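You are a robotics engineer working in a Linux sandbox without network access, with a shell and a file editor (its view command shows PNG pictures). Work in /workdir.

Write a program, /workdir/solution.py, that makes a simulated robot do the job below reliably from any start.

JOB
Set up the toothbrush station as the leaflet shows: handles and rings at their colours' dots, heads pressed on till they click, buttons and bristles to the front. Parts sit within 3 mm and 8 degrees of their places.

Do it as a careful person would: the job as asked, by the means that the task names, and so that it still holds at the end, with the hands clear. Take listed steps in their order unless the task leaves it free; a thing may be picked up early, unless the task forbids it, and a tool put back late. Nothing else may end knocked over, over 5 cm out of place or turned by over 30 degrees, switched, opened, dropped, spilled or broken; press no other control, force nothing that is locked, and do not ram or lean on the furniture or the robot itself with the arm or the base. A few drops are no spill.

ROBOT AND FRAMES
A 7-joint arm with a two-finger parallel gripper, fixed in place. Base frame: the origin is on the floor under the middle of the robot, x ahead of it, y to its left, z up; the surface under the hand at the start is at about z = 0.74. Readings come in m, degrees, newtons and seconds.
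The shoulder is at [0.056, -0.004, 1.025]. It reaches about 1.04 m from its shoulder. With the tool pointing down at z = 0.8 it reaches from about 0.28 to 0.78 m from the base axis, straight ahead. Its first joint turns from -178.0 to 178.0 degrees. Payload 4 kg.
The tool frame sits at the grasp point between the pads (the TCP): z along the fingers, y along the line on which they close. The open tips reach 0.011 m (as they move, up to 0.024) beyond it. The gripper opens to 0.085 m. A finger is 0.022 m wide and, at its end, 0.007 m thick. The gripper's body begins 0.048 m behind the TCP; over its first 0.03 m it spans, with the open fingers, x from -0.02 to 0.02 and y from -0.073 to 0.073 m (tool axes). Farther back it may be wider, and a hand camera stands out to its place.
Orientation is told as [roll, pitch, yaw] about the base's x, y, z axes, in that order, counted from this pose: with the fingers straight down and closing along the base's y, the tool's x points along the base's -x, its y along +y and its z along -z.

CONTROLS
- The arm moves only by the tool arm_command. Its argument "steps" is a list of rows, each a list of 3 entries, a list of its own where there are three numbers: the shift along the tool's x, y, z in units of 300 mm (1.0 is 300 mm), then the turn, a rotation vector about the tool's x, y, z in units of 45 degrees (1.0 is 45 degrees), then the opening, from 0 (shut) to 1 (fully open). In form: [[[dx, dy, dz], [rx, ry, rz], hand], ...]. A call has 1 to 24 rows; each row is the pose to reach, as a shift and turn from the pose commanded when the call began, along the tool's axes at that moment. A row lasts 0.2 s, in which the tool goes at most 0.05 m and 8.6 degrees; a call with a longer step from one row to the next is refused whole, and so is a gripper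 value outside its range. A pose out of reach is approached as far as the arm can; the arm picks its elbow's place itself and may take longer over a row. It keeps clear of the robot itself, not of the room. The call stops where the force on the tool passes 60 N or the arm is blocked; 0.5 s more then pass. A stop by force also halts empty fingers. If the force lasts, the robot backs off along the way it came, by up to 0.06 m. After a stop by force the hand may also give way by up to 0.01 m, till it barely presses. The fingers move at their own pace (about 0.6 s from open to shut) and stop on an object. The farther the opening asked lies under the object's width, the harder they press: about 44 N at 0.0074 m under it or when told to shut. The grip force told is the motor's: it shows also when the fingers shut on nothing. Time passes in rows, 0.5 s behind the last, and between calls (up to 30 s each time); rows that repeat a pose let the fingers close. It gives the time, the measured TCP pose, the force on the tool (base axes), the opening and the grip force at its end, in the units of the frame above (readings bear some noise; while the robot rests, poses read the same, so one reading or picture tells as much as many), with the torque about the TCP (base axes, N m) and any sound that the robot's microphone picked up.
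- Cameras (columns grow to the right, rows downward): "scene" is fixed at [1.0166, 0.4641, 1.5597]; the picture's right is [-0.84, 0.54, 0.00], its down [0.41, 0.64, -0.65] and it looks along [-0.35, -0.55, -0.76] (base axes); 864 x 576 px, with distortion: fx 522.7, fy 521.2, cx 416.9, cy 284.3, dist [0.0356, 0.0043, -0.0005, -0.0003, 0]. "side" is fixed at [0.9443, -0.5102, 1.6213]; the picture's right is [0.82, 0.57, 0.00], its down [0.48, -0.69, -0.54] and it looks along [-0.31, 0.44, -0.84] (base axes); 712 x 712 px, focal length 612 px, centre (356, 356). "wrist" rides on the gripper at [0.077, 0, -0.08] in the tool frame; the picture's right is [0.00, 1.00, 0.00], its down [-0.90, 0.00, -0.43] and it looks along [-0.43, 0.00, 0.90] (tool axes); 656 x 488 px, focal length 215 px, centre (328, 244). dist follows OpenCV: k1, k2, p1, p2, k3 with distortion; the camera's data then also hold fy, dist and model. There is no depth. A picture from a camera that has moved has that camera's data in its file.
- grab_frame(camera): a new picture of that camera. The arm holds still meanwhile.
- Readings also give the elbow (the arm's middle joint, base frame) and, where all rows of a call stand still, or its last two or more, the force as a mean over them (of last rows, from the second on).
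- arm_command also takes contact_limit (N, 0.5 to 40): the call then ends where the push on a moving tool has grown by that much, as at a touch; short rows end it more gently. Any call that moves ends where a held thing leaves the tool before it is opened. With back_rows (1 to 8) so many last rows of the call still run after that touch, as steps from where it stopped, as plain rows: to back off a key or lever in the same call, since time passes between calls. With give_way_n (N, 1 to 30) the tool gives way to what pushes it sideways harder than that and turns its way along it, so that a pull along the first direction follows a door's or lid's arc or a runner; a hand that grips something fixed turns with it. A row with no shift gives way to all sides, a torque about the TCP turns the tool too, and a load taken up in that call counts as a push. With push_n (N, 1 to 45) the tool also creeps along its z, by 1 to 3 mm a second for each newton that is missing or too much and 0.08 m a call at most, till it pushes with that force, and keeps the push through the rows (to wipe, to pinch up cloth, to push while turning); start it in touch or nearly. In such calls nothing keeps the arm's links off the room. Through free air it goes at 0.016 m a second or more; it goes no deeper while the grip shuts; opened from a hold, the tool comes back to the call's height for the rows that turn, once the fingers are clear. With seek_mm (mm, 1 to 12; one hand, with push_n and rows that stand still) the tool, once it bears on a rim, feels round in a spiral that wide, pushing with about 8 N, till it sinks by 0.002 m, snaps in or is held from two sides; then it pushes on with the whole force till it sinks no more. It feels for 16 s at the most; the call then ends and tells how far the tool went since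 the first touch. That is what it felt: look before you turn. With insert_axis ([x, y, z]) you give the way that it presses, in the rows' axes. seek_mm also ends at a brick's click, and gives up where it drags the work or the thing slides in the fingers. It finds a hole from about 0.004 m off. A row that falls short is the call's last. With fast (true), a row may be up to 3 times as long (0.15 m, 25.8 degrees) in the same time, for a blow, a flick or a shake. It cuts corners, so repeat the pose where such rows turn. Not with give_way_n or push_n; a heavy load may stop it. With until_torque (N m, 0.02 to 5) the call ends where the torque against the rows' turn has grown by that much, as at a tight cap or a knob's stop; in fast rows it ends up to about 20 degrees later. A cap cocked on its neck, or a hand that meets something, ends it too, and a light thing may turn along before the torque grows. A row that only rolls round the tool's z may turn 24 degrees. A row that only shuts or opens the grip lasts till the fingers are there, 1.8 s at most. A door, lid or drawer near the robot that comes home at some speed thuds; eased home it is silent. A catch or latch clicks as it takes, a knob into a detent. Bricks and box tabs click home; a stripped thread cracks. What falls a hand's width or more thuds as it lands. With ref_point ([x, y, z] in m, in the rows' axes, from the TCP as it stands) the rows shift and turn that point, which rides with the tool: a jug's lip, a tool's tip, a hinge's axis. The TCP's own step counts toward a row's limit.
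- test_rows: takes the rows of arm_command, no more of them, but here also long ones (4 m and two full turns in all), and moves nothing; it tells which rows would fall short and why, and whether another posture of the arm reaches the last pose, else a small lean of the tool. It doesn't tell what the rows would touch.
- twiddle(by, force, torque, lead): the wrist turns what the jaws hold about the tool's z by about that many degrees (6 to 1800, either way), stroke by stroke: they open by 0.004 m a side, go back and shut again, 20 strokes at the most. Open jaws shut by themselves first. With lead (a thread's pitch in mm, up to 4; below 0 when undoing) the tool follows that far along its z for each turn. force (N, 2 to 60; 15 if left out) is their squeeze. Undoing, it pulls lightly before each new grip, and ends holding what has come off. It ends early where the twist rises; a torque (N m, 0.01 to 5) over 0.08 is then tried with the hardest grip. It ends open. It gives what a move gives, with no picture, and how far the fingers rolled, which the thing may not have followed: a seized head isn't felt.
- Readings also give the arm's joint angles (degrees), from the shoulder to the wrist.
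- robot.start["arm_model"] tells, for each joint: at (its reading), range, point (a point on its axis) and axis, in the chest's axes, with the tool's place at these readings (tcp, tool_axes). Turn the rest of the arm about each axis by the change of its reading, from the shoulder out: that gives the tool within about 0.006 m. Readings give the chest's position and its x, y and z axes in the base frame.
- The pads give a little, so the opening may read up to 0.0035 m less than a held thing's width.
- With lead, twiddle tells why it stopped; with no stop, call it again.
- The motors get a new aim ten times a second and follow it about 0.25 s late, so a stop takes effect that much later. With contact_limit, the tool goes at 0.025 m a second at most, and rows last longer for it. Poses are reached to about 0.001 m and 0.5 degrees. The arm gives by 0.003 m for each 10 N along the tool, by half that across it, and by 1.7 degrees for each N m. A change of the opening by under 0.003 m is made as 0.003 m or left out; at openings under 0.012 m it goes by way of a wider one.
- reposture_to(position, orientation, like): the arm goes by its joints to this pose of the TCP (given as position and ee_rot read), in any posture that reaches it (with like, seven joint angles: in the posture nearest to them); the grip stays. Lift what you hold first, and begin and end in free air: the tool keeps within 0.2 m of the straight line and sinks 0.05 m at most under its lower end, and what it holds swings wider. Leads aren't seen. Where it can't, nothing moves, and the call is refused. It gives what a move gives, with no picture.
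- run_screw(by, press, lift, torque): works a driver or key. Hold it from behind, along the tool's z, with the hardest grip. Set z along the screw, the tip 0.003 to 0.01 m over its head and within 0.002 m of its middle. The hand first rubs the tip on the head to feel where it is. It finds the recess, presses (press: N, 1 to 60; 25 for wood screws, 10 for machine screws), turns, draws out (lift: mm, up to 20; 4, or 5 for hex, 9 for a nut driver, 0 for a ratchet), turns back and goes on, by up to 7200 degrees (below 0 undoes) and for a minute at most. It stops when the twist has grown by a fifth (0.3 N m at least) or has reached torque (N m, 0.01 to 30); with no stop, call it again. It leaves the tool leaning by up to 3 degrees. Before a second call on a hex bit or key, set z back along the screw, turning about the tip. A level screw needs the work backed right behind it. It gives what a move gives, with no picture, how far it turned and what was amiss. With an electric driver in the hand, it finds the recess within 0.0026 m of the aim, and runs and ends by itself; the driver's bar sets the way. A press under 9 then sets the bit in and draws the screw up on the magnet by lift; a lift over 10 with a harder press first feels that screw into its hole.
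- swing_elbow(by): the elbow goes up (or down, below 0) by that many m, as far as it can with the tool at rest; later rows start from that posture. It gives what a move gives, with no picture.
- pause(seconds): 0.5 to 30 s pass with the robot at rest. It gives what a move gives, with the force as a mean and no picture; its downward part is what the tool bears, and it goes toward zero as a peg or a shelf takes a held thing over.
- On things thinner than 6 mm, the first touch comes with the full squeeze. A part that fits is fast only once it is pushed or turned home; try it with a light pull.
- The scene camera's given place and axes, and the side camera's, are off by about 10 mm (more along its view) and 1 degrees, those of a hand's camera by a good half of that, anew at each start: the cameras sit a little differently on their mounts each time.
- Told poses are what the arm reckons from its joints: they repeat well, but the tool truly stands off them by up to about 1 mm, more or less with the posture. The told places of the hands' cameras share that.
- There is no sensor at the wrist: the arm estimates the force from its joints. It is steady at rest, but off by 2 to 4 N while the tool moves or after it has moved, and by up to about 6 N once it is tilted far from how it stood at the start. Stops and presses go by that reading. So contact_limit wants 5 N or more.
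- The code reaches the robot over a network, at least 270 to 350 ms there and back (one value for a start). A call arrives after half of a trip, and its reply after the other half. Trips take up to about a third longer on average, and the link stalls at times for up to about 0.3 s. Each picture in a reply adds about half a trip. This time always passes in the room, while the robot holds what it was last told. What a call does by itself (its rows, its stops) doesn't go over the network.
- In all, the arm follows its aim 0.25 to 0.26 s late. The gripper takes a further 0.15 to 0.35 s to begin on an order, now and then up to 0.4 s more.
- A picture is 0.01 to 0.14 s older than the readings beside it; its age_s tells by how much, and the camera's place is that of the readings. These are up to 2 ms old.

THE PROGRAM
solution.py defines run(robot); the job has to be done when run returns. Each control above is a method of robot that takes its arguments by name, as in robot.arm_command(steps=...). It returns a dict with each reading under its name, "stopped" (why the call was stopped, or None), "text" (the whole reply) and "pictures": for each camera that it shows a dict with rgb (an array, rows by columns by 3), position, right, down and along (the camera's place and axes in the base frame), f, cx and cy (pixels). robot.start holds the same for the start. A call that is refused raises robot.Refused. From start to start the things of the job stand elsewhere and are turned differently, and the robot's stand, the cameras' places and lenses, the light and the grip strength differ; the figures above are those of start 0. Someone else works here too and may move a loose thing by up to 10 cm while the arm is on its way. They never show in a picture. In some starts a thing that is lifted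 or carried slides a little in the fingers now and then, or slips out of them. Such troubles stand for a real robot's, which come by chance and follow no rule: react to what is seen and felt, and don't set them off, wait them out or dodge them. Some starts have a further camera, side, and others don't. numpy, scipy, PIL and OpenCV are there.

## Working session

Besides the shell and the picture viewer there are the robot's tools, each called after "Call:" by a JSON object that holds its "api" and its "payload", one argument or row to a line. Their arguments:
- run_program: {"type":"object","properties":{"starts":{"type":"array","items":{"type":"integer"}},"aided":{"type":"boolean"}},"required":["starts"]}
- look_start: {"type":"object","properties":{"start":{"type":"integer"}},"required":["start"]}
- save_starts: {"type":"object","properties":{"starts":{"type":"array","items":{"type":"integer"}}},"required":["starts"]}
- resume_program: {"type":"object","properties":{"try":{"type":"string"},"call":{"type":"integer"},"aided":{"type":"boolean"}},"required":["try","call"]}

Start 0 reads:
time: 0.0
position: [0.3519, -0.2959, 1.0248]
ee_rot: [0.0, 0.0, 0.0]
force: [0.0, 0.0, 0.0]
ft_torque: [0.0, 0.0, 0.0]
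grip_width: 0.0853
grip_force: 0.1
joint angles: [-44.5, 16.0, 1.5, 91.6, -0.4, 72.4, -134.0]
elbow: [0.1389, -0.0851, 1.429]
chest position: [-0.0001, -0.0, 1.0249]
chest axes: [[1.0, 0.0, 0.0], [0.0, 1.0, 0.0], [0.0, 0.0, 1.0]]
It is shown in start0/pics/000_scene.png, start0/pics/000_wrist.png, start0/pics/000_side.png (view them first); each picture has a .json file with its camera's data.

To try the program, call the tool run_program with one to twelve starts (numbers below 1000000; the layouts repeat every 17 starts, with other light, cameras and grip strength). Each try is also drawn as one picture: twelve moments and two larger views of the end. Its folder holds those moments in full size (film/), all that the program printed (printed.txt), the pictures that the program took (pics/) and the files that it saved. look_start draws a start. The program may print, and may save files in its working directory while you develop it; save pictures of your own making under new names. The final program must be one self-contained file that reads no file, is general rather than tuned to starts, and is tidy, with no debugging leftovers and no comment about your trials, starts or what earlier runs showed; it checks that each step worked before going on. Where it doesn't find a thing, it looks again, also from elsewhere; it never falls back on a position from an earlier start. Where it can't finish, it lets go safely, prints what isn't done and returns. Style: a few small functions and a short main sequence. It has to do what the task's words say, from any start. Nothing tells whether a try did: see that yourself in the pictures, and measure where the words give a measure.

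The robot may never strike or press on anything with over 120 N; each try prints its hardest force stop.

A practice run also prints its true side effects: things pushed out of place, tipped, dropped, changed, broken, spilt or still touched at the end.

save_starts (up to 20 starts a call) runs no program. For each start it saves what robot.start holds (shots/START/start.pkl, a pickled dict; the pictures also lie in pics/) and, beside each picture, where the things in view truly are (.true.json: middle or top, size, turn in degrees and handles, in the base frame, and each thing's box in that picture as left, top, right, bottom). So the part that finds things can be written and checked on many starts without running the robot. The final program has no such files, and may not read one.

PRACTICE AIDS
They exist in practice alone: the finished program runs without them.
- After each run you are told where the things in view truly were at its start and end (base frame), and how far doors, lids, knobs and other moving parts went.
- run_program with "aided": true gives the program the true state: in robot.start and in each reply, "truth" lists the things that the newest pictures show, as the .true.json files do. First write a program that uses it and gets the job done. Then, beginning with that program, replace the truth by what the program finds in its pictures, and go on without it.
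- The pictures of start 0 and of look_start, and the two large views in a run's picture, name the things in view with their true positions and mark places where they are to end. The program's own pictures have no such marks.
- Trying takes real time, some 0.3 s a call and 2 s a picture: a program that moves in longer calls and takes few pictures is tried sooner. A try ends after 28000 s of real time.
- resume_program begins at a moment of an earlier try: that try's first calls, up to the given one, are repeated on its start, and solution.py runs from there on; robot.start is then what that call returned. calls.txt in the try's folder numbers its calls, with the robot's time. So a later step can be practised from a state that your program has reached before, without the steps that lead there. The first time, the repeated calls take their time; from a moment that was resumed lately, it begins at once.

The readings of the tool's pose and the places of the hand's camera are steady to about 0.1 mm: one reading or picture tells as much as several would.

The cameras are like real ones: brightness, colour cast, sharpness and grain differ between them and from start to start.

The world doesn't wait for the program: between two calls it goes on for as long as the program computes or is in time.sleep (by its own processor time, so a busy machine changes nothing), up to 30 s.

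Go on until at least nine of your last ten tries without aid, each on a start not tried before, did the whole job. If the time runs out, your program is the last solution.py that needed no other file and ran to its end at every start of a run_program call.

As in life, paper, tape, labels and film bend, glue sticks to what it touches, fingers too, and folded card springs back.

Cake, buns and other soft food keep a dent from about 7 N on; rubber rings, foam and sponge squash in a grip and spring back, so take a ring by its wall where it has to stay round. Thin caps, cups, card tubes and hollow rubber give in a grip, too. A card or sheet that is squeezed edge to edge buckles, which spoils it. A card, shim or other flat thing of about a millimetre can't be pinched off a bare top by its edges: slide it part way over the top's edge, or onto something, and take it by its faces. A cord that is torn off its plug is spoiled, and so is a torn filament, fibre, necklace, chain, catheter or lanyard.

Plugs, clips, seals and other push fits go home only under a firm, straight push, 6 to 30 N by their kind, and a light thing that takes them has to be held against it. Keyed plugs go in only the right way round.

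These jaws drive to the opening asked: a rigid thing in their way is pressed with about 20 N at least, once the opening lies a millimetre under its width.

```bash
cd /workdir; ls -laR . | head -50; for f in start0/pics/*.json; do echo $f; cat $f; echo; done; python3 -c "import numpy, scipy, cv2, PIL, sys; print(sys.version, numpy.__version__, scipy.__version__, cv2.__version__, PIL.__version__)"; nproc; free -g
```

```text
.:
total 16
drwxr-xr-x  4 agent agent 4096 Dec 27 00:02 .
drwxr-xr-x 22 root  root  4096 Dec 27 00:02 ..
drwxr-xr-x  2 agent agent 4096 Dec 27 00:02 pics
drwxr-xr-x  3 agent agent 4096 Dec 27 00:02 start0

./pics:
total 8
drwxr-xr-x 2 agent agent 4096 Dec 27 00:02 .
drwxr-xr-x 4 agent agent 4096 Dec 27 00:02 ..

./start0:
total 12
drwxr-xr-x 3 agent agent 4096 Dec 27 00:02 .
drwxr-xr-x 4 agent agent 4096 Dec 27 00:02 ..
drwxr-xr-x 2 agent agent 4096 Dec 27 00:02 pics

./start0/pics:
total 1960
drwxr-xr-x 2 agent agent   4096 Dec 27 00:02 .
drwxr-xr-x 3 agent agent   4096 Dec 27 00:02 ..
-rw-r--r-- 1 agent agent    277 Jan  1  1970 000_scene.json
-rw-r--r-- 1 agent agent 813783 Jan  1  1970 000_scene.png
-rw-r--r-- 1 agent agent    198 Jan  1  1970 000_side.json
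-rw-r--r-- 1 agent agent 699915 Jan  1  1970 000_side.png
-rw-r--r-- 1 agent agent    193 Jan  1  1970 000_wrist.json
-rw-r--r-- 1 agent agent 468115 Jan  1  1970 000_wrist.png
start0/pics/000_scene.json
{"position": [1.0166, 0.4641, 1.5597], "right": [-0.8424, 0.5389, 0.0], "down": [0.4079, 0.6376, -0.6535], "along": [-0.3522, -0.5505, -0.7569], "f": 522.7, "cx": 416.9, "cy": 284.3, "fy": 521.2, "dist": [0.0356, 0.0043, -0.0005, -0.0003, 0], "model": "radial", "age_s": 0.098}
start0/pics/000_side.json
{"position": [0.9443, -0.5102, 1.6213], "right": [0.8214, 0.5704, 0.0], "down": [0.4806, -0.6922, -0.5384], "along": [-0.3071, 0.4422, -0.8427], "f": 612.4, "cx": 356.0, "cy": 356.0, "age_s": 0.101}
start0/pics/000_wrist.json
{"position": [0.2758, -0.2947, 1.1042], "right": [-0.0009, 1.0, 0.0], "down": [0.9032, 0.0007, 0.4294], "along": [0.4294, 0.0004, -0.9031], "f": 214.8, "cx": 328.0, "cy": 244.0, "age_s": 0.097}
3.13.15 (main, Aug  5 2026, 12:25:43) [GCC 15.3.0] 2.3.5 1.16.1 4.12.0 12.3.0
2
               total        used        free      shared  buff/cache   available
Mem:               3           0           3           0           0           3
Swap:              0           0           0
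```

View /workdir/start0/pics/000_scene.png

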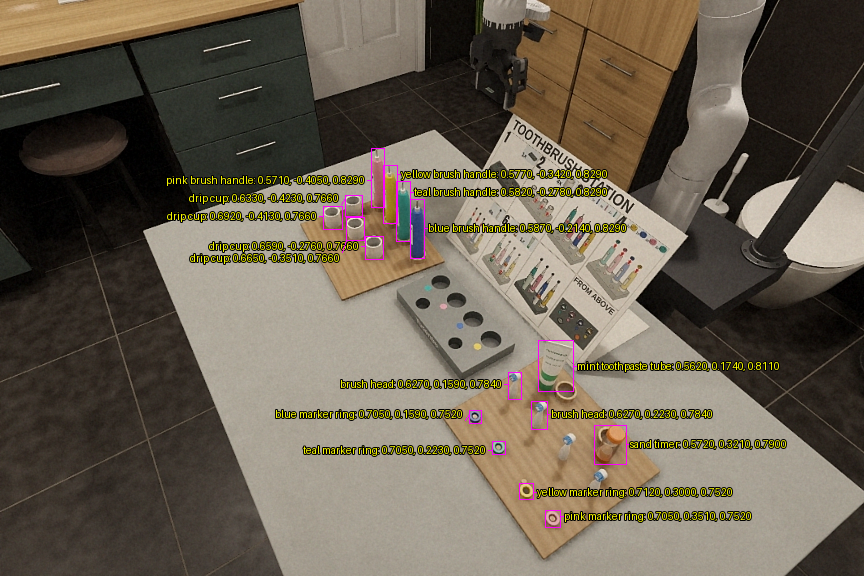

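View /workdir/start0/pics/000_wrist.png

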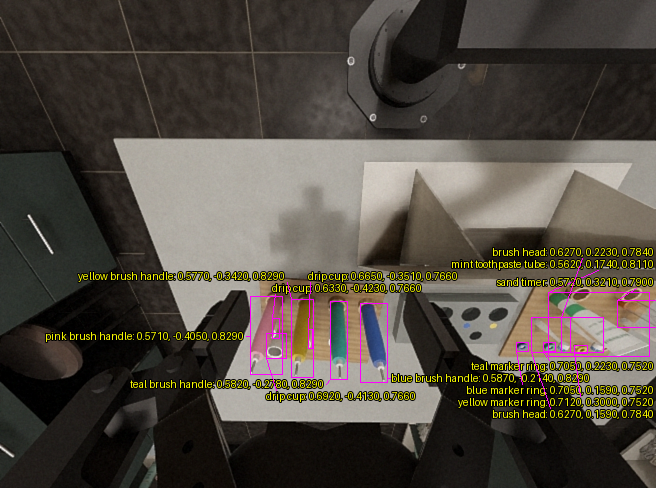

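View /workdir/start0/pics/000_side.png

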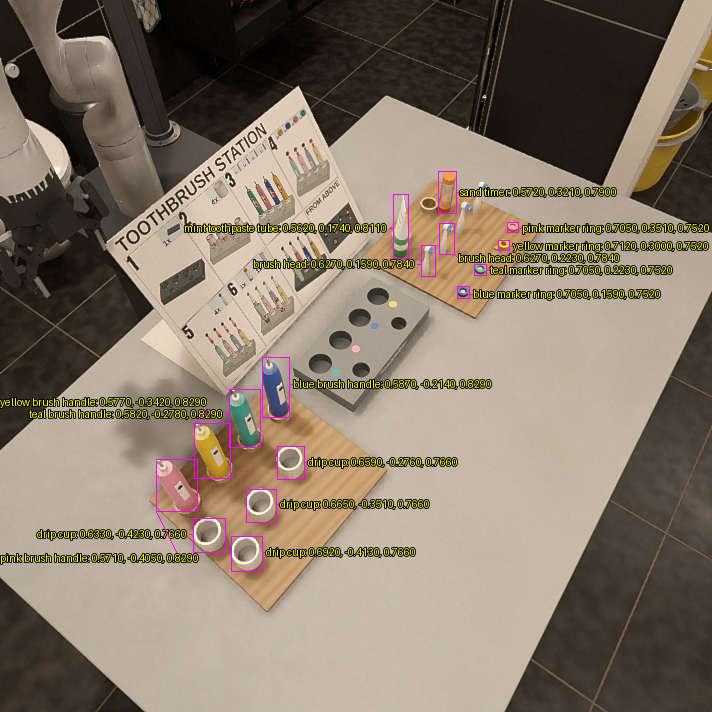

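Call:
{"api": "save_starts", "payload": {
  "starts": [0,1,2,3,4,5,6,7,8,9,10,11,12,13,14,15,16]
}}

```text
shots/0: start.pkl, pics/000_scene.true.json, pics/000_wrist.true.json, pics/000_side.true.json
shots/1: start.pkl, pics/000_scene.true.json, pics/000_wrist.true.json, pics/000_side.true.json
shots/2: start.pkl, pics/000_scene.true.json, pics/000_wrist.true.json, pics/000_side.true.json
shots/3: start.pkl, pics/000_scene.true.json, pics/000_wrist.true.json, pics/000_side.true.json
shots/4: start.pkl, pics/000_scene.true.json, pics/000_wrist.true.json, pics/000_side.true.json
shots/5: start.pkl, pics/000_scene.true.json, pics/000_wrist.true.json, pics/000_side.true.json
shots/6: start.pkl, pics/000_scene.true.json, pics/000_wrist.true.json, pics/000_side.true.json
shots/7: start.pkl, pics/000_scene.true.json, pics/000_wrist.true.json, pics/000_side.true.json
shots/8: start.pkl, pics/000_scene.true.json, pics/000_wrist.true.json, pics/000_side.true.json
shots/9: start.pkl, pics/000_scene.true.json, pics/000_wrist.true.json, pics/000_side.true.json
shots/10: start.pkl, pics/000_scene.true.json, pics/000_wrist.true.json, pics/000_side.true.json
shots/11: start.pkl, pics/000_scene.true.json, pics/000_wrist.true.json, pics/000_side.true.json
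shots/12: start.pkl, pics/000_scene.true.json, pics/000_wrist.true.json, pics/000_side.true.json
shots/13: start.pkl, pics/000_scene.true.json, pics/000_wrist.true.json, pics/000_side.true.json
shots/14: start.pkl, pics/000_scene.true.json, pics/000_wrist.true.json, pics/000_side.true.json
shots/15: start.pkl, pics/000_scene.true.json, pics/000_wrist.true.json, pics/000_side.true.json
shots/16: start.pkl, pics/000_scene.true.json, pics/000_wrist.true.json, pics/000_side.true.json
```

```bash
cd /workdir; ls -R shots/0; cat shots/0/pics/000_scene.true.json; echo; python3 -c "
import pickle
s=pickle.load(open('shots/0/start.pkl','rb'))
for k,v in s.items():
    if k=='pictures':
        for c,p in v.items():
            print(c,{a:(b if a!='rgb' else b.shape) for a,b in p.items()})
    else: print(k,':',v)
"
```

```text
shots/0:
pics
start.pkl

shots/0/pics:
000_scene.json
000_scene.png
000_scene.true.json
000_side.json
000_side.png
000_side.true.json
000_wrist.json
000_wrist.png
000_wrist.true.json
{"time_s": 0.0, "things": [{"name": "drip cup", "centre": [0.633, -0.423, 0.766], "size": [0.037, 0.036, 0.036], "yaw": -92.0, "tilt": 0, "foot_top_z": [0.748, 0.784], "box": [345, 195, 362, 216]}, {"name": "teal brush handle", "centre": [0.582, -0.278, 0.829], "size": [0.029, 0.029, 0.162], "yaw": 85.0, "tilt": 0, "foot_top_z": [0.748, 0.91], "box": [396, 181, 410, 241]}, {"name": "teal marker ring", "centre": [0.705, 0.223, 0.752], "size": [0.02, 0.019, 0.008], "yaw": 90.0, "tilt": 0, "foot_top_z": [0.748, 0.756], "box": [492, 441, 505, 454]}, {"name": "drip cup", "centre": [0.692, -0.413, 0.766], "size": [0.037, 0.036, 0.036], "yaw": 24.0, "tilt": 0, "foot_top_z": [0.748, 0.784], "box": [323, 206, 342, 229]}, {"name": "pink brush handle", "centre": [0.571, -0.405, 0.829],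 "size": [0.029, 0.029, 0.162], "yaw": 85.0, "tilt": 0, "foot_top_z": [0.748, 0.91], "box": [371, 148, 384, 207]}, {"name": "pink marker ring", "centre": [0.705, 0.351, 0.752], "size": [0.02, 0.019, 0.008], "yaw": 90.0, "tilt": 0, "foot_top_z": [0.748, 0.756], "box": [545, 510, 560, 527]}, {"name": "drip cup", "centre": [0.659, -0.276, 0.766], "size": [0.037, 0.036, 0.036], "yaw": -177.0, "tilt": 0, "foot_top_z": [0.748, 0.784], "box": [365, 236, 383, 259]}, {"name": "blue brush handle", "centre": [0.587, -0.214, 0.829], "size": [0.029, 0.029, 0.162], "yaw": 85.0, "tilt": 0, "foot_top_z": [0.748, 0.91], "box": [410, 199, 424, 258]}, {"name": "blue marker ring", "centre": [0.705, 0.159, 0.752], "size": [0.02, 0.019, 0.008], "yaw": 90.0, "tilt": 0, "foot_top_z": [0.748, 0.756], "box": [469, 410, 481, 423]}, {"name": "drip cup", "centre": [0.665, -0.351, 0.766], "size": [0.037, 0.036, 0.036], "yaw": -8.0, "tilt": 0, "foot_top_z": [0.748, 0.784], "box": [346, 217, 364, 240]}, {"name": "yellow brush handle", "centre": [0.577, -0.342, 0.829], "size": [0.029, 0.029, 0.162], "yaw": 85.0, "tilt": 0, "foot_top_z": [0.748, 0.91], "box": [383, 165, 397, 223]}, {"name": "yellow marker ring", "centre": [0.712, 0.3, 0.752], "size": [0.02, 0.019, 0.008], "yaw": -65.0, "tilt": 0, "foot_top_z": [0.748, 0.756], "box": [519, 483, 533, 499]}, {"name": "mint toothpaste tube", "centre": [0.562, 0.174, 0.811], "size": [0.042, 0.027, 0.127], "yaw": 128.0, "tilt": 0, "foot_top_z": [0.748, 0.875], "box": [538, 340, 573, 391]}, {"name": "sand timer", "centre": [0.572, 0.321, 0.79], "size": [0.025, 0.025, 0.085], "yaw": 134.0, "tilt": 0, "foot_top_z": [0.748, 0.833], "box": [594, 425, 626, 464]}, {"name": "brush head", "centre": [0.627, 0.159, 0.784], "size": [0.014, 0.018, 0.073], "yaw": 90.0, "tilt":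 0, "foot_top_z": [0.748, 0.821], "box": [508, 372, 521, 399]}, {"name": "brush head", "centre": [0.627, 0.223, 0.784], "size": [0.014, 0.018, 0.073], "yaw": 90.0, "tilt": 0, "foot_top_z": [0.748, 0.821], "box": [531, 401, 547, 429]}]}
stopped : None
text : time: 0.0
position: [0.3519, -0.2959, 1.0248]
ee_rot: [0.0, 0.0, 0.0]
force: [0.0, 0.0, 0.0]
ft_torque: [0.0, 0.0, 0.0]
grip_width: 0.0853
grip_force: 0.1
joint angles: [-44.5, 16.0, 1.5, 91.6, -0.4, 72.4, -134.0]
elbow: [0.1389, -0.0851, 1.429]
chest position: [-0.0001, -0.0, 1.0249]
chest axes: [[1.0, 0.0, 0.0], [0.0, 1.0, 0.0], [0.0, 0.0, 1.0]]
time : 0.0
position : [0.3519, -0.2959, 1.0248]
ee_rot : [0.0, 0.0, 0.0]
force : [0.0, 0.0, 0.0]
ft_torque : [0.0, 0.0, 0.0]
grip_width : 0.0853
grip_force : 0.1
joint angles : [-44.5, 16.0, 1.5, 91.6, -0.4, 72.4, -134.0]
elbow : [0.1389, -0.0851, 1.429]
chest position : [-0.0001, -0.0, 1.0249]
chest axes : [[1.0, 0.0, 0.0], [0.0, 1.0, 0.0], [0.0, 0.0, 1.0]]
scene {'position': array([1.0166, 0.4641, 1.5597]), 'right': array([-0.8424,  0.5389,  0.    ]), 'down': array([ 0.4079,  0.6376, -0.6535]), 'along': array([-0.3522, -0.5505, -0.7569]), 'f': 522.7, 'cx': 416.9, 'cy': 284.3, 'fy': 521.2, 'dist': array([ 0.0356,  0.0043, -0.0005, -0.0003,  0.    ]), 'model': 'radial', 'age_s': 0.098, 'rgb': (576, 864, 3)}
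wrist {'position': array([ 0.2758, -0.2947,  1.1042]), 'right': array([-9.e-04,  1.e+00,  0.e+00]), 'down': array([9.032e-01, 7.000e-04, 4.294e-01]), 'along': array([ 4.294e-01,  4.000e-04, -9.031e-01]), 'f': 214.8, 'cx': 328.0, 'cy': 244.0, 'age_s': 0.097, 'rgb': (488, 656, 3)}
side {'position': array([ 0.9443, -0.5102,  1.6213]), 'right': array([0.8214, 0.5704, 0.    ]), 'down': array([ 0.4806, -0.6922, -0.5384]), 'along': array([-0.3071,  0.4422, -0.8427]), 'f': 612.4, 'cx': 356.0, 'cy': 356.0, 'age_s': 0.101, 'rgb': (712, 712, 3)}
arm_model : {'at': [-44.47, 15.97, 1.46, 91.64, -0.44, 72.38, -134.01], 'range': [[-175.0, 175.0], [-126.0, 126.0], [-175.0, 175.0], [2.0, 145.0], [-175.0, 175.0], [-117.0, 117.0], [-175.0, 175.0]], 'point': [[0.06, 0.0, -0.1284], [0.0562, -0.0038, 0.0], [0.0931, -0.0489, 0.2023], [0.139, -0.085, 0.4045], [0.2815, -0.2235, 0.3414], [0.3518, -0.296, 0.3094], [0.352, -0.2959, 0.1419]], 'axis': [[0.0, 0.0, 1.0], [0.7005, 0.7137, 0.0], [-0.1963, 0.1927, -0.9614], [0.7178, 0.6962, -0.007], [-0.6621, 0.6857, 0.3024], [0.7194, 0.6946, 0.0003], [-0.0003, 0.0, 1.0]], 'slides': [False, False, False, False, False, False, False], 'tcp': [0.352, -0.2959, -0.0001], 'tool_axes': [[-1.0, 0.0003, -0.0003], [0.0003, 1.0, 0.0], [0.0003, 0.0, -1.0]]}
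```

```bash
cd /workdir; mkdir -p v; python3 -c "
import cv2
im=cv2.imread('shots/0/pics/000_scene.png')
cv2.imwrite('v/a.png',cv2.resize(im[100:380,430:700],None,fx=4.5,fy=4.5,interpolation=cv2.INTER_CUBIC))
im=cv2.imread('shots/0/pics/000_side.png')
cv2.imwrite('v/b.png',cv2.resize(im[80:400,100:390],None,fx=4,fy=4,interpolation=cv2.INTER_CUBIC))
"
```

```text
(no output)
```

View /workdir/v/a.png

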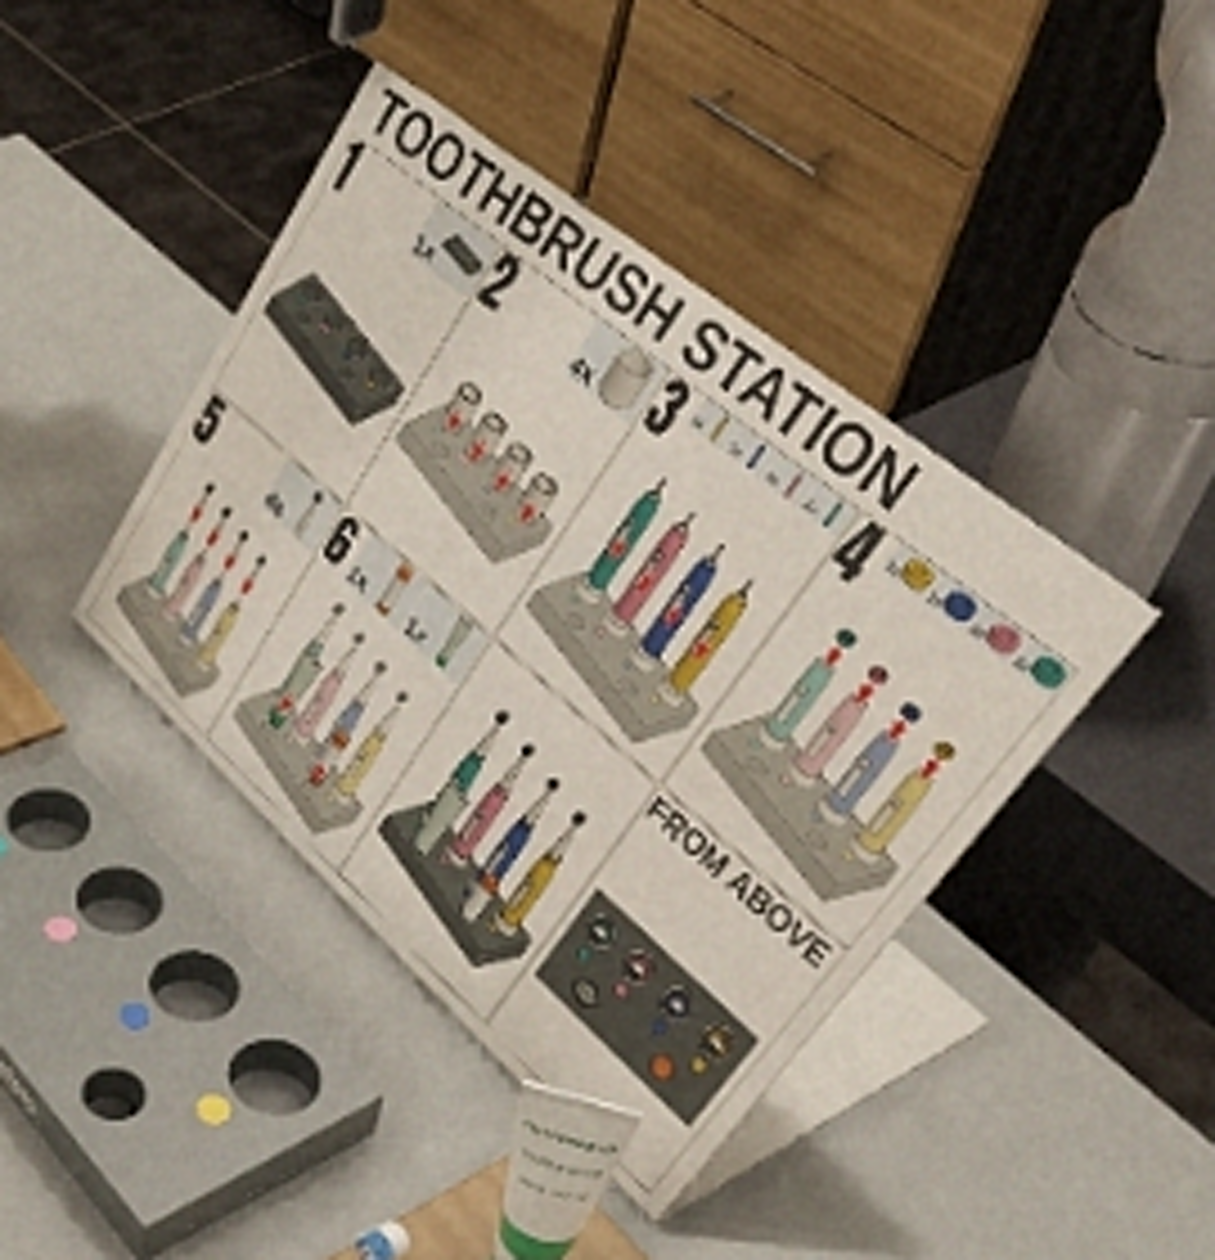

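View /workdir/v/b.png

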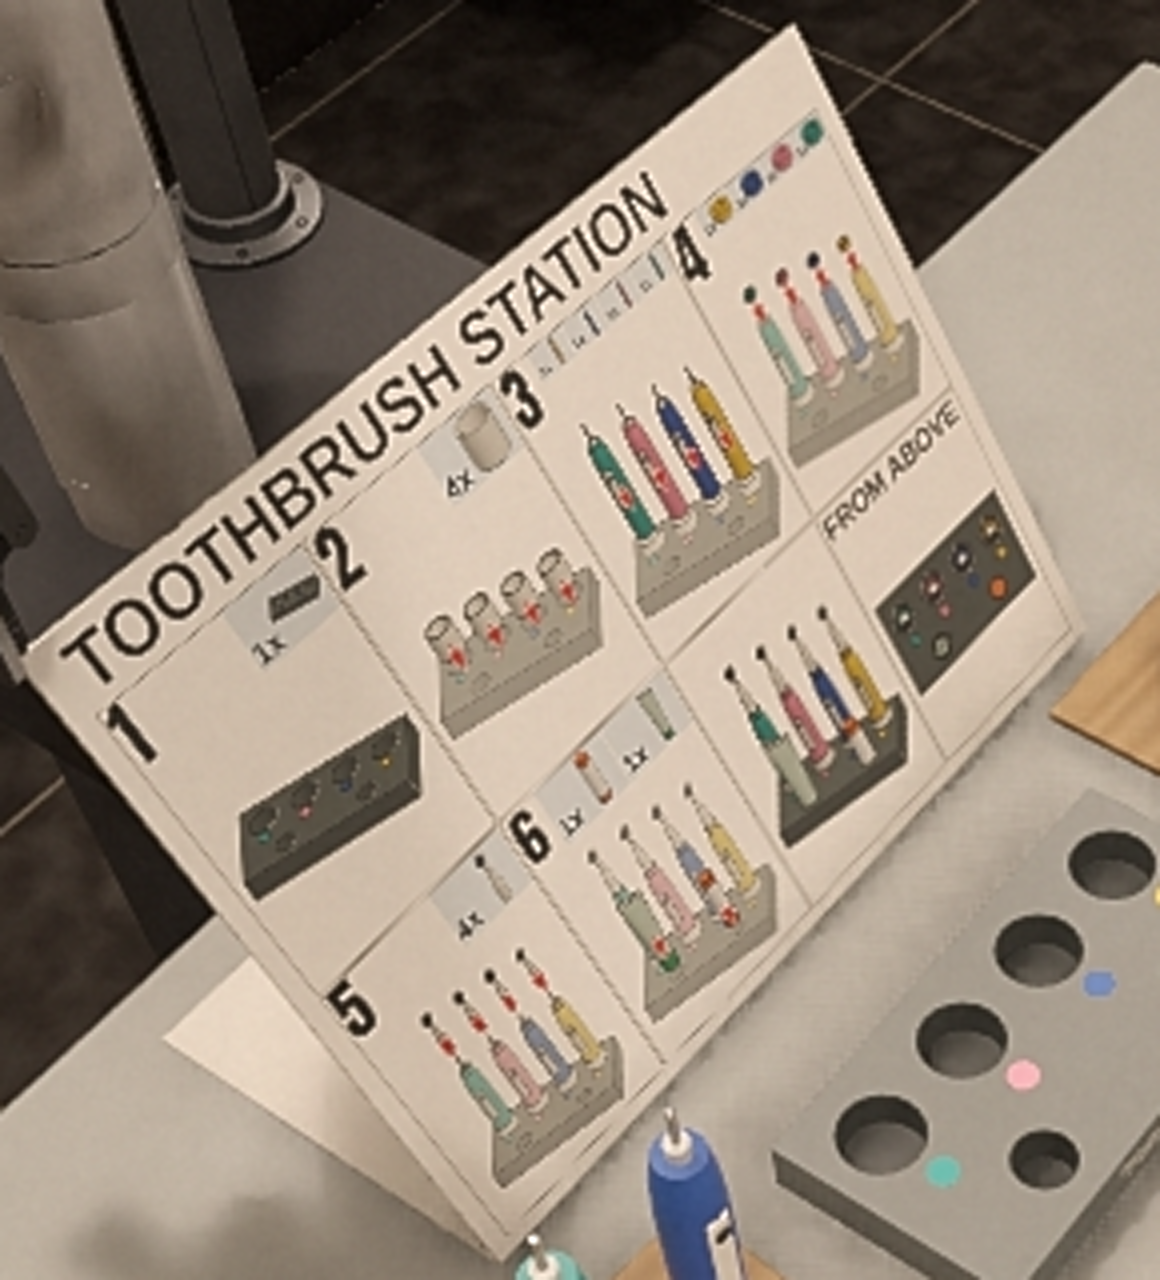

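```bash
cd /workdir; python3 -c "
import json,glob,pickle
for s in range(17):
    st=pickle.load(open(f'shots/{s}/start.pkl','rb'))
    print('==',s,st['position'],st['ee_rot'],st['joint angles'],st['chest position'],list(st['pictures']))
    for c,p in st['pictures'].items(): print('   ',c,p['position'],p['along'],p['f'],p['rgb'].shape,p.get('dist'),p.get('model'))
    seen={}
    for f in glob.glob(f'shots/{s}/pics/*.true.json'):
        for t in json.load(open(f))['things']:
            seen[(t['name'],tuple(t['centre']))]=t
    for k in sorted(seen):
        t=seen[k]; print('  ',t['name'],t['centre'],t['size'],t['yaw'],t['tilt'],{a:b for a,b in t.items() if a not in ('name','centre','size','yaw','tilt','box','foot_top_z')})
" > v/all.txt; head -120 v/all.txt
```

```text
== 0 [0.3519, -0.2959, 1.0248] [0.0, 0.0, 0.0] [-44.5, 16.0, 1.5, 91.6, -0.4, 72.4, -134.0] [-0.0001, -0.0, 1.0249] ['scene', 'wrist', 'side']
    scene [1.0166 0.4641 1.5597] [-0.3522 -0.5505 -0.7569] 522.7 (576, 864, 3) [ 0.0356  0.0043 -0.0005 -0.0003  0.    ] radial
    wrist [ 0.2758 -0.2947  1.1042] [ 4.294e-01  4.000e-04 -9.031e-01] 214.8 (488, 656, 3) None None
    side [ 0.9443 -0.5102  1.6213] [-0.3071  0.4422 -0.8427] 612.4 (712, 712, 3) None None
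   blue brush handle [0.587, -0.214, 0.829] [0.029, 0.029, 0.162] 85.0 0 {}
   blue marker ring [0.705, 0.159, 0.752] [0.02, 0.019, 0.008] 90.0 0 {}
   brush head [0.627, 0.159, 0.784] [0.014, 0.018, 0.073] 90.0 0 {}
   brush head [0.627, 0.223, 0.784] [0.014, 0.018, 0.073] 90.0 0 {}
   drip cup [0.633, -0.423, 0.766] [0.037, 0.036, 0.036] -92.0 0 {}
   drip cup [0.659, -0.276, 0.766] [0.037, 0.036, 0.036] -177.0 0 {}
   drip cup [0.665, -0.351, 0.766] [0.037, 0.036, 0.036] -8.0 0 {}
   drip cup [0.692, -0.413, 0.766] [0.037, 0.036, 0.036] 24.0 0 {}
   mint toothpaste tube [0.562, 0.174, 0.811] [0.042, 0.027, 0.127] 128.0 0 {}
   pink brush handle [0.571, -0.405, 0.829] [0.029, 0.029, 0.162] 85.0 0 {}
   pink marker ring [0.705, 0.351, 0.752] [0.02, 0.019, 0.008] 90.0 0 {}
   sand timer [0.572, 0.321, 0.79] [0.025, 0.025, 0.085] 134.0 0 {}
   teal brush handle [0.582, -0.278, 0.829] [0.029, 0.029, 0.162] 85.0 0 {}
   teal marker ring [0.705, 0.223, 0.752] [0.02, 0.019, 0.008] 90.0 0 {}
   yellow brush handle [0.577, -0.342, 0.829] [0.029, 0.029, 0.162] 85.0 0 {}
   yellow marker ring [0.712, 0.3, 0.752] [0.02, 0.019, 0.008] -65.0 0 {}
== 1 [0.5269, -0.1313, 1.0263] [0.0, 0.0, 0.0] [10.4, 28.5, 43.1, 78.9, -19.4, 80.0, -147.4] [0.0001, 0.0001, 1.0248] ['scene', 'wrist', 'side']
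    scene [1.0664 0.5741 1.4114] [-0.484  -0.6368 -0.6002] 597.9 (576, 864, 3) [ 0.0356  0.0043 -0.0005 -0.0003  0.    ] radial
    wrist [ 0.4494 -0.1321  1.106 ] [ 4.299e-01 -4.000e-04 -9.029e-01] 214.8 (488, 656, 3) None None
    side [ 1.1142 -0.6698  1.3447] [-0.552   0.6404 -0.534 ] 633.2 (712, 712, 3) None None
   blue brush handle [0.51, -0.219, 0.829] [0.029, 0.029, 0.162] 90.0 0 {}
   blue marker ring [0.655, 0.159, 0.752] [0.02, 0.019, 0.008] 90.0 0 {}
   brush head [0.577, 0.159, 0.784] [0.014, 0.018, 0.073] 90.0 0 {}
   brush head [0.577, 0.223, 0.784] [0.014, 0.018, 0.073] 90.0 0 {}
   drip cup [0.578, -0.353, 0.766] [0.037, 0.036, 0.036] -83.0 0 {}
   drip cup [0.603, -0.42, 0.766] [0.037, 0.036, 0.036] -172.0 0 {}
   drip cup [0.64, -0.213, 0.766] [0.037, 0.036, 0.036] 19.0 0 {}
   drip cup [0.689, -0.41, 0.766] [0.037, 0.036, 0.036] 90.0 0 {}
   mint toothpaste tube [0.471, 0.276, 0.811] [0.042, 0.027, 0.127] 27.0 0 {}
   pink brush handle [0.51, -0.411, 0.829] [0.029, 0.029, 0.162] 90.0 0 {}
   pink marker ring [0.655, 0.351, 0.752] [0.02, 0.019, 0.008] 90.0 0 {}
   sand timer [0.535, 0.286, 0.79] [0.025, 0.025, 0.085] 107.0 0 {}
   teal brush handle [0.51, -0.283, 0.829] [0.029, 0.029, 0.162] 90.0 0 {}
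   teal marker ring [0.655, 0.223, 0.752] [0.02, 0.019, 0.008] 90.0 0 {}
   yellow brush handle [0.51, -0.347, 0.829] [0.029, 0.029, 0.162] 90.0 0 {}
   yellow marker ring [0.655, 0.287, 0.752] [0.02, 0.019, 0.008] 90.0 0 {}
== 2 [0.3369, 0.278, 1.0652] [0.0, 0.1, 0.0] [42.6, 11.7, -2.9, 89.8, 0.6, 78.6, 134.5] [-0.0003, 0.0001, 1.0248] ['scene', 'wrist', 'side']
    scene [1.0752 0.6127 1.3741] [-0.5079 -0.6428 -0.5734] 605.5 (576, 864, 3) [ 0.0356  0.0043 -0.0005 -0.0003  0.    ] radial
    wrist [0.2595 0.279  1.1451] [ 4.303e-01 -5.000e-04 -9.027e-01] 214.8 (488, 656, 3) None None
    side [ 1.1013 -0.7124  1.8564] [-0.3611  0.5547 -0.7496] 974.1 (712, 712, 3) None None
   blue brush handle [0.562, -0.209, 0.829] [0.029, 0.029, 0.162] 91.0 0 {}
   blue marker ring [0.705, 0.159, 0.752] [0.02, 0.019, 0.008] 90.0 0 {}
   brush head [0.627, 0.159, 0.784] [0.014, 0.018, 0.073] 90.0 0 {}
   brush head [0.627, 0.223, 0.784] [0.014, 0.018, 0.073] 90.0 0 {}
   drip cup [0.618, -0.296, 0.766] [0.037, 0.036, 0.036] 98.0 0 {}
   drip cup [0.622, -0.221, 0.766] [0.037, 0.036, 0.036] -29.0 0 {}
   drip cup [0.64, -0.362, 0.766] [0.037, 0.036, 0.036] -41.0 0 {}
   drip cup [0.726, -0.207, 0.766] [0.037, 0.036, 0.036] -139.0 0 {}
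   mint toothpaste tube [0.585, 0.252, 0.811] [0.042, 0.027, 0.127] -92.0 0 {}
   pink brush handle [0.566, -0.401, 0.829] [0.029, 0.029, 0.162] 91.0 0 {}
   pink marker ring [0.705, 0.351, 0.752] [0.02, 0.019, 0.008] 90.0 0 {}
   sand timer [0.571, 0.324, 0.79] [0.025, 0.025, 0.085] -149.0 0 {}
   teal brush handle [0.564, -0.273, 0.829] [0.029, 0.029, 0.162] 91.0 0 {}
   teal marker ring [0.716, 0.24, 0.752] [0.02, 0.019, 0.008] 110.0 0 {}
   yellow brush handle [0.565, -0.337, 0.829] [0.029, 0.029, 0.162] 91.0 0 {}
   yellow marker ring [0.705, 0.287, 0.752] [0.02, 0.019, 0.008] 90.0 0 {}
== 3 [0.3254, 0.3245, 1.063] [0.0, 0.0, 0.0] [48.9, 15.2, -2.1, 85.5, 0.6, 79.2, 128.8] [0.0001, -0.0, 1.0247] ['scene', 'wrist', 'side']
    scene [ 0.9513 -0.5947  1.5202] [-0.3107  0.6418 -0.7011] 569.9 (576, 864, 3) [ 0.0356  0.0043 -0.0005 -0.0003  0.    ] radial
    wrist [0.2482 0.3233 1.1425] [ 4.307e-01  2.000e-04 -9.024e-01] 214.8 (488, 656, 3) None None
    side [1.0833 0.5153 1.5405] [-0.4996 -0.4842 -0.7183] 585.7 (712, 712, 3) None None
   blue brush handle [0.565, -0.177, 0.829] [0.029, 0.029, 0.162] 94.0 0 {}
   blue marker ring [0.722, 0.211, 0.752] [0.02, 0.019, 0.008] 93.0 0 {}
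   brush head [0.64, 0.27, 0.784] [0.014, 0.018, 0.073] 93.0 0 {}
   brush head [0.644, 0.207, 0.784] [0.014, 0.018, 0.073] 93.0 0 {}
   drip cup [0.628, -0.231, 0.766] [0.037, 0.036, 0.036] -178.0 0 {}
   drip cup [0.668, -0.354, 0.766] [0.037, 0.036, 0.036] -30.0 0 {}
   drip cup [0.7, -0.271, 0.766] [0.037, 0.036, 0.036] -27.0 0 {}
   drip cup [0.722, -0.158, 0.766] [0.037, 0.036, 0.036] -162.0 0 {}
   mint toothpaste tube [0.575, 0.387, 0.811] [0.042, 0.027, 0.127] -105.0 0 {}
   pink brush handle [0.577, -0.368, 0.829] [0.029, 0.029, 0.162] 94.0 0 {}
   pink marker ring [0.71, 0.403, 0.752] [0.02, 0.019, 0.008] 93.0 0 {}
   sand timer [0.572, 0.31, 0.79] [0.025, 0.025, 0.085] 175.0 0 {}
   teal brush handle [0.569, -0.24, 0.829] [0.029, 0.029, 0.162] 94.0 0 {}
   teal marker ring [0.738, 0.264, 0.752] [0.02, 0.019, 0.008] -49.0 0 {}
   yellow brush handle [0.573, -0.304, 0.829] [0.029, 0.029, 0.162] 94.0 0 {}
   yellow marker ring [0.714, 0.339, 0.752] [0.02, 0.019, 0.008] 93.0 0 {}
== 4 [0.4269, -0.0975, 1.0828] [0.0, 0.0, 0.0] [44.0, 32.4, 98.0, 91.0, -32.1, 93.4, -126.7] [-0.0, 0.0002, 1.0246] ['scene', 'wrist', 'side']
    scene [1.2048 0.8944 1.6595] [-0.4167 -0.667  -0.6177] 785.1 (576, 864, 3) [ 0.0356  0.0043 -0.0005 -0.0003  0.    ] radial
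    wrist [ 0.35   -0.0966  1.1625] [ 4.299e-01  3.000e-04 -9.029e-01] 214.8 (488, 656, 3) None None
    side [ 1.2246 -0.7488  1.6594] [-0.4788  0.6194 -0.6221] 948.3 (712, 712, 3) None None
   blue brush handle [0.513, -0.121, 0.829] [0.029, 0.029, 0.162] 91.0 0 {}
   blue marker ring [0.655, 0.259, 0.752] [0.02, 0.019, 0.008] 90.0 0 {}
   brush head [0.577, 0.259, 0.784] [0.014, 0.018, 0.073] 90.0 0 {}
   brush head [0.577, 0.323, 0.784] [0.014, 0.018, 0.073] 90.0 0 {}
   drip cup [0.571, -0.118, 0.766] [0.037, 0.036, 0.036] 121.0 0 {}
   drip cup [0.576, -0.298, 0.766] [0.037, 0.036, 0.036] 109.0 0 {}
   drip cup [0.639, -0.182, 0.766] [0.037, 0.036, 0.036] 91.0 0 {}
   drip cup [0.642, -0.31, 0.766] [0.037, 0.036, 0.036] 91.0 0 {}
   mint toothpaste tube [0.53, 0.307, 0.811] [0.042, 0.027, 0.127] -39.0 0 {}
   pink brush handle [0.517, -0.313, 0.829] [0.029, 0.029, 0.162] 91.0 0 {}
   pink marker ring [0.655, 0.451, 0.752] [0.02, 0.019, 0.008] 90.0 0 {}
   sand timer [0.47, 0.324, 0.79] [0.025, 0.025, 0.085] 108.0 0 {}
   teal brush handle [0.514, -0.185, 0.829] [0.029, 0.029, 0.162] 91.0 0 {}
   teal marker ring [0.655, 0.323, 0.752] [0.02, 0.019, 0.008] 90.0 0 {}
   yellow brush handle [0.516, -0.249, 0.829] [0.029, 0.029, 0.162] 91.0 0 {}
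   yellow marker ring [0.655, 0.387, 0.752] [0.02, 0.019, 0.008] 90.0 0 {}
== 5 [0.421, 0.0207, 1.0902] [0.1, 0.0, 0.0] [121.8, -35.1, 78.8, 92.6, 34.4, 94.2, 137.4] [0.0001, 0.0, 1.0248] ['scene', 'wrist', 'side']
    scene [1.1094 0.4775 1.4889] [-0.5032 -0.5765 -0.6438] 621.1 (576, 864, 3) [ 0.0356  0.0043 -0.0005 -0.0003  0.    ] radial
    wrist [0.3428 0.0207 1.17  ] [ 4.311e-01  3.000e-04 -9.023e-01] 214.8 (488, 656, 3) None None
    side [ 1.0302 -0.6931  1.9444] [-0.3209  0.4572 -0.8295] 873.5 (712, 712, 3) None None
   blue brush handle [0.51, -0.269, 0.829] [0.029, 0.029, 0.162] 90.0 0 {}
   blue marker ring [0.655, 0.109, 0.752] [0.02, 0.019, 0.008] 90.0 0 {}
   brush head [0.577, 0.109, 0.784] [0.014, 0.018, 0.073] 90.0 0 {}
   brush head [0.577, 0.173, 0.784] [0.014, 0.018, 0.073] 90.0 0 {}
   drip cup [0.59, -0.341, 0.766] [0.037, 0.036, 0.036] -169.0 0 {}
   drip cup [0.664, -0.326, 0.766] [0.037, 0.036, 0.036] -38.0 0 {}
   drip cup [0.678, -0.26, 0.766] [0.037, 0.036, 0.036] -133.0 0 {}
   drip cup [0.69, -0.428, 0.766] [0.037, 0.036, 0.036] -9.0 0 {}
   mint toothpaste tube [0.53, 0.313, 0.811] [0.042, 0.027, 0.127] -137.0 0 {}
   pink brush handle [0.51, -0.461, 0.829] [0.029, 0.029, 0.162] 90.0 0 {}
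   pink marker ring [0.655, 0.301, 0.752] [0.02, 0.019, 0.008] 90.0 0 {}
   sand timer [0.489, 0.188, 0.79] [0.025, 0.025, 0.085] -53.0 0 {}
   teal brush handle [0.51, -0.333, 0.829] [0.029, 0.029, 0.162] 90.0 0 {}
   teal marker ring [0.655, 0.173, 0.752] [0.02, 0.019, 0.008] 90.0 0 {}
   yellow brush handle [0.51, -0.397, 0.829] [0.029, 0.029, 0.162] 90.0 0 {}
   yellow marker ring [0.635, 0.223, 0.752] [0.02, 0.019, 0.008] -95.0 0 {}
```

```bash
cd /workdir; python3 -c "
import cv2, numpy as np
for k,(a,b) in enumerate([(1,7),(7,13),(13,17)]):
    ims=[cv2.resize(cv2.imread(f'shots/{s}/pics/000_scene.png'),(864,576)) for s in range(a,b)]
    for i,s in enumerate(range(a,b)): cv2.putText(ims[i],str(s),(10,30),0,1,(0,255,255),2)
    rows=[np.hstack(ims[i:i+2]) for i in range(0,len(ims),2)]
    cv2.imwrite(f'v/m{k}.png',np.vstack(rows))
"
```

```text
(no output)
```

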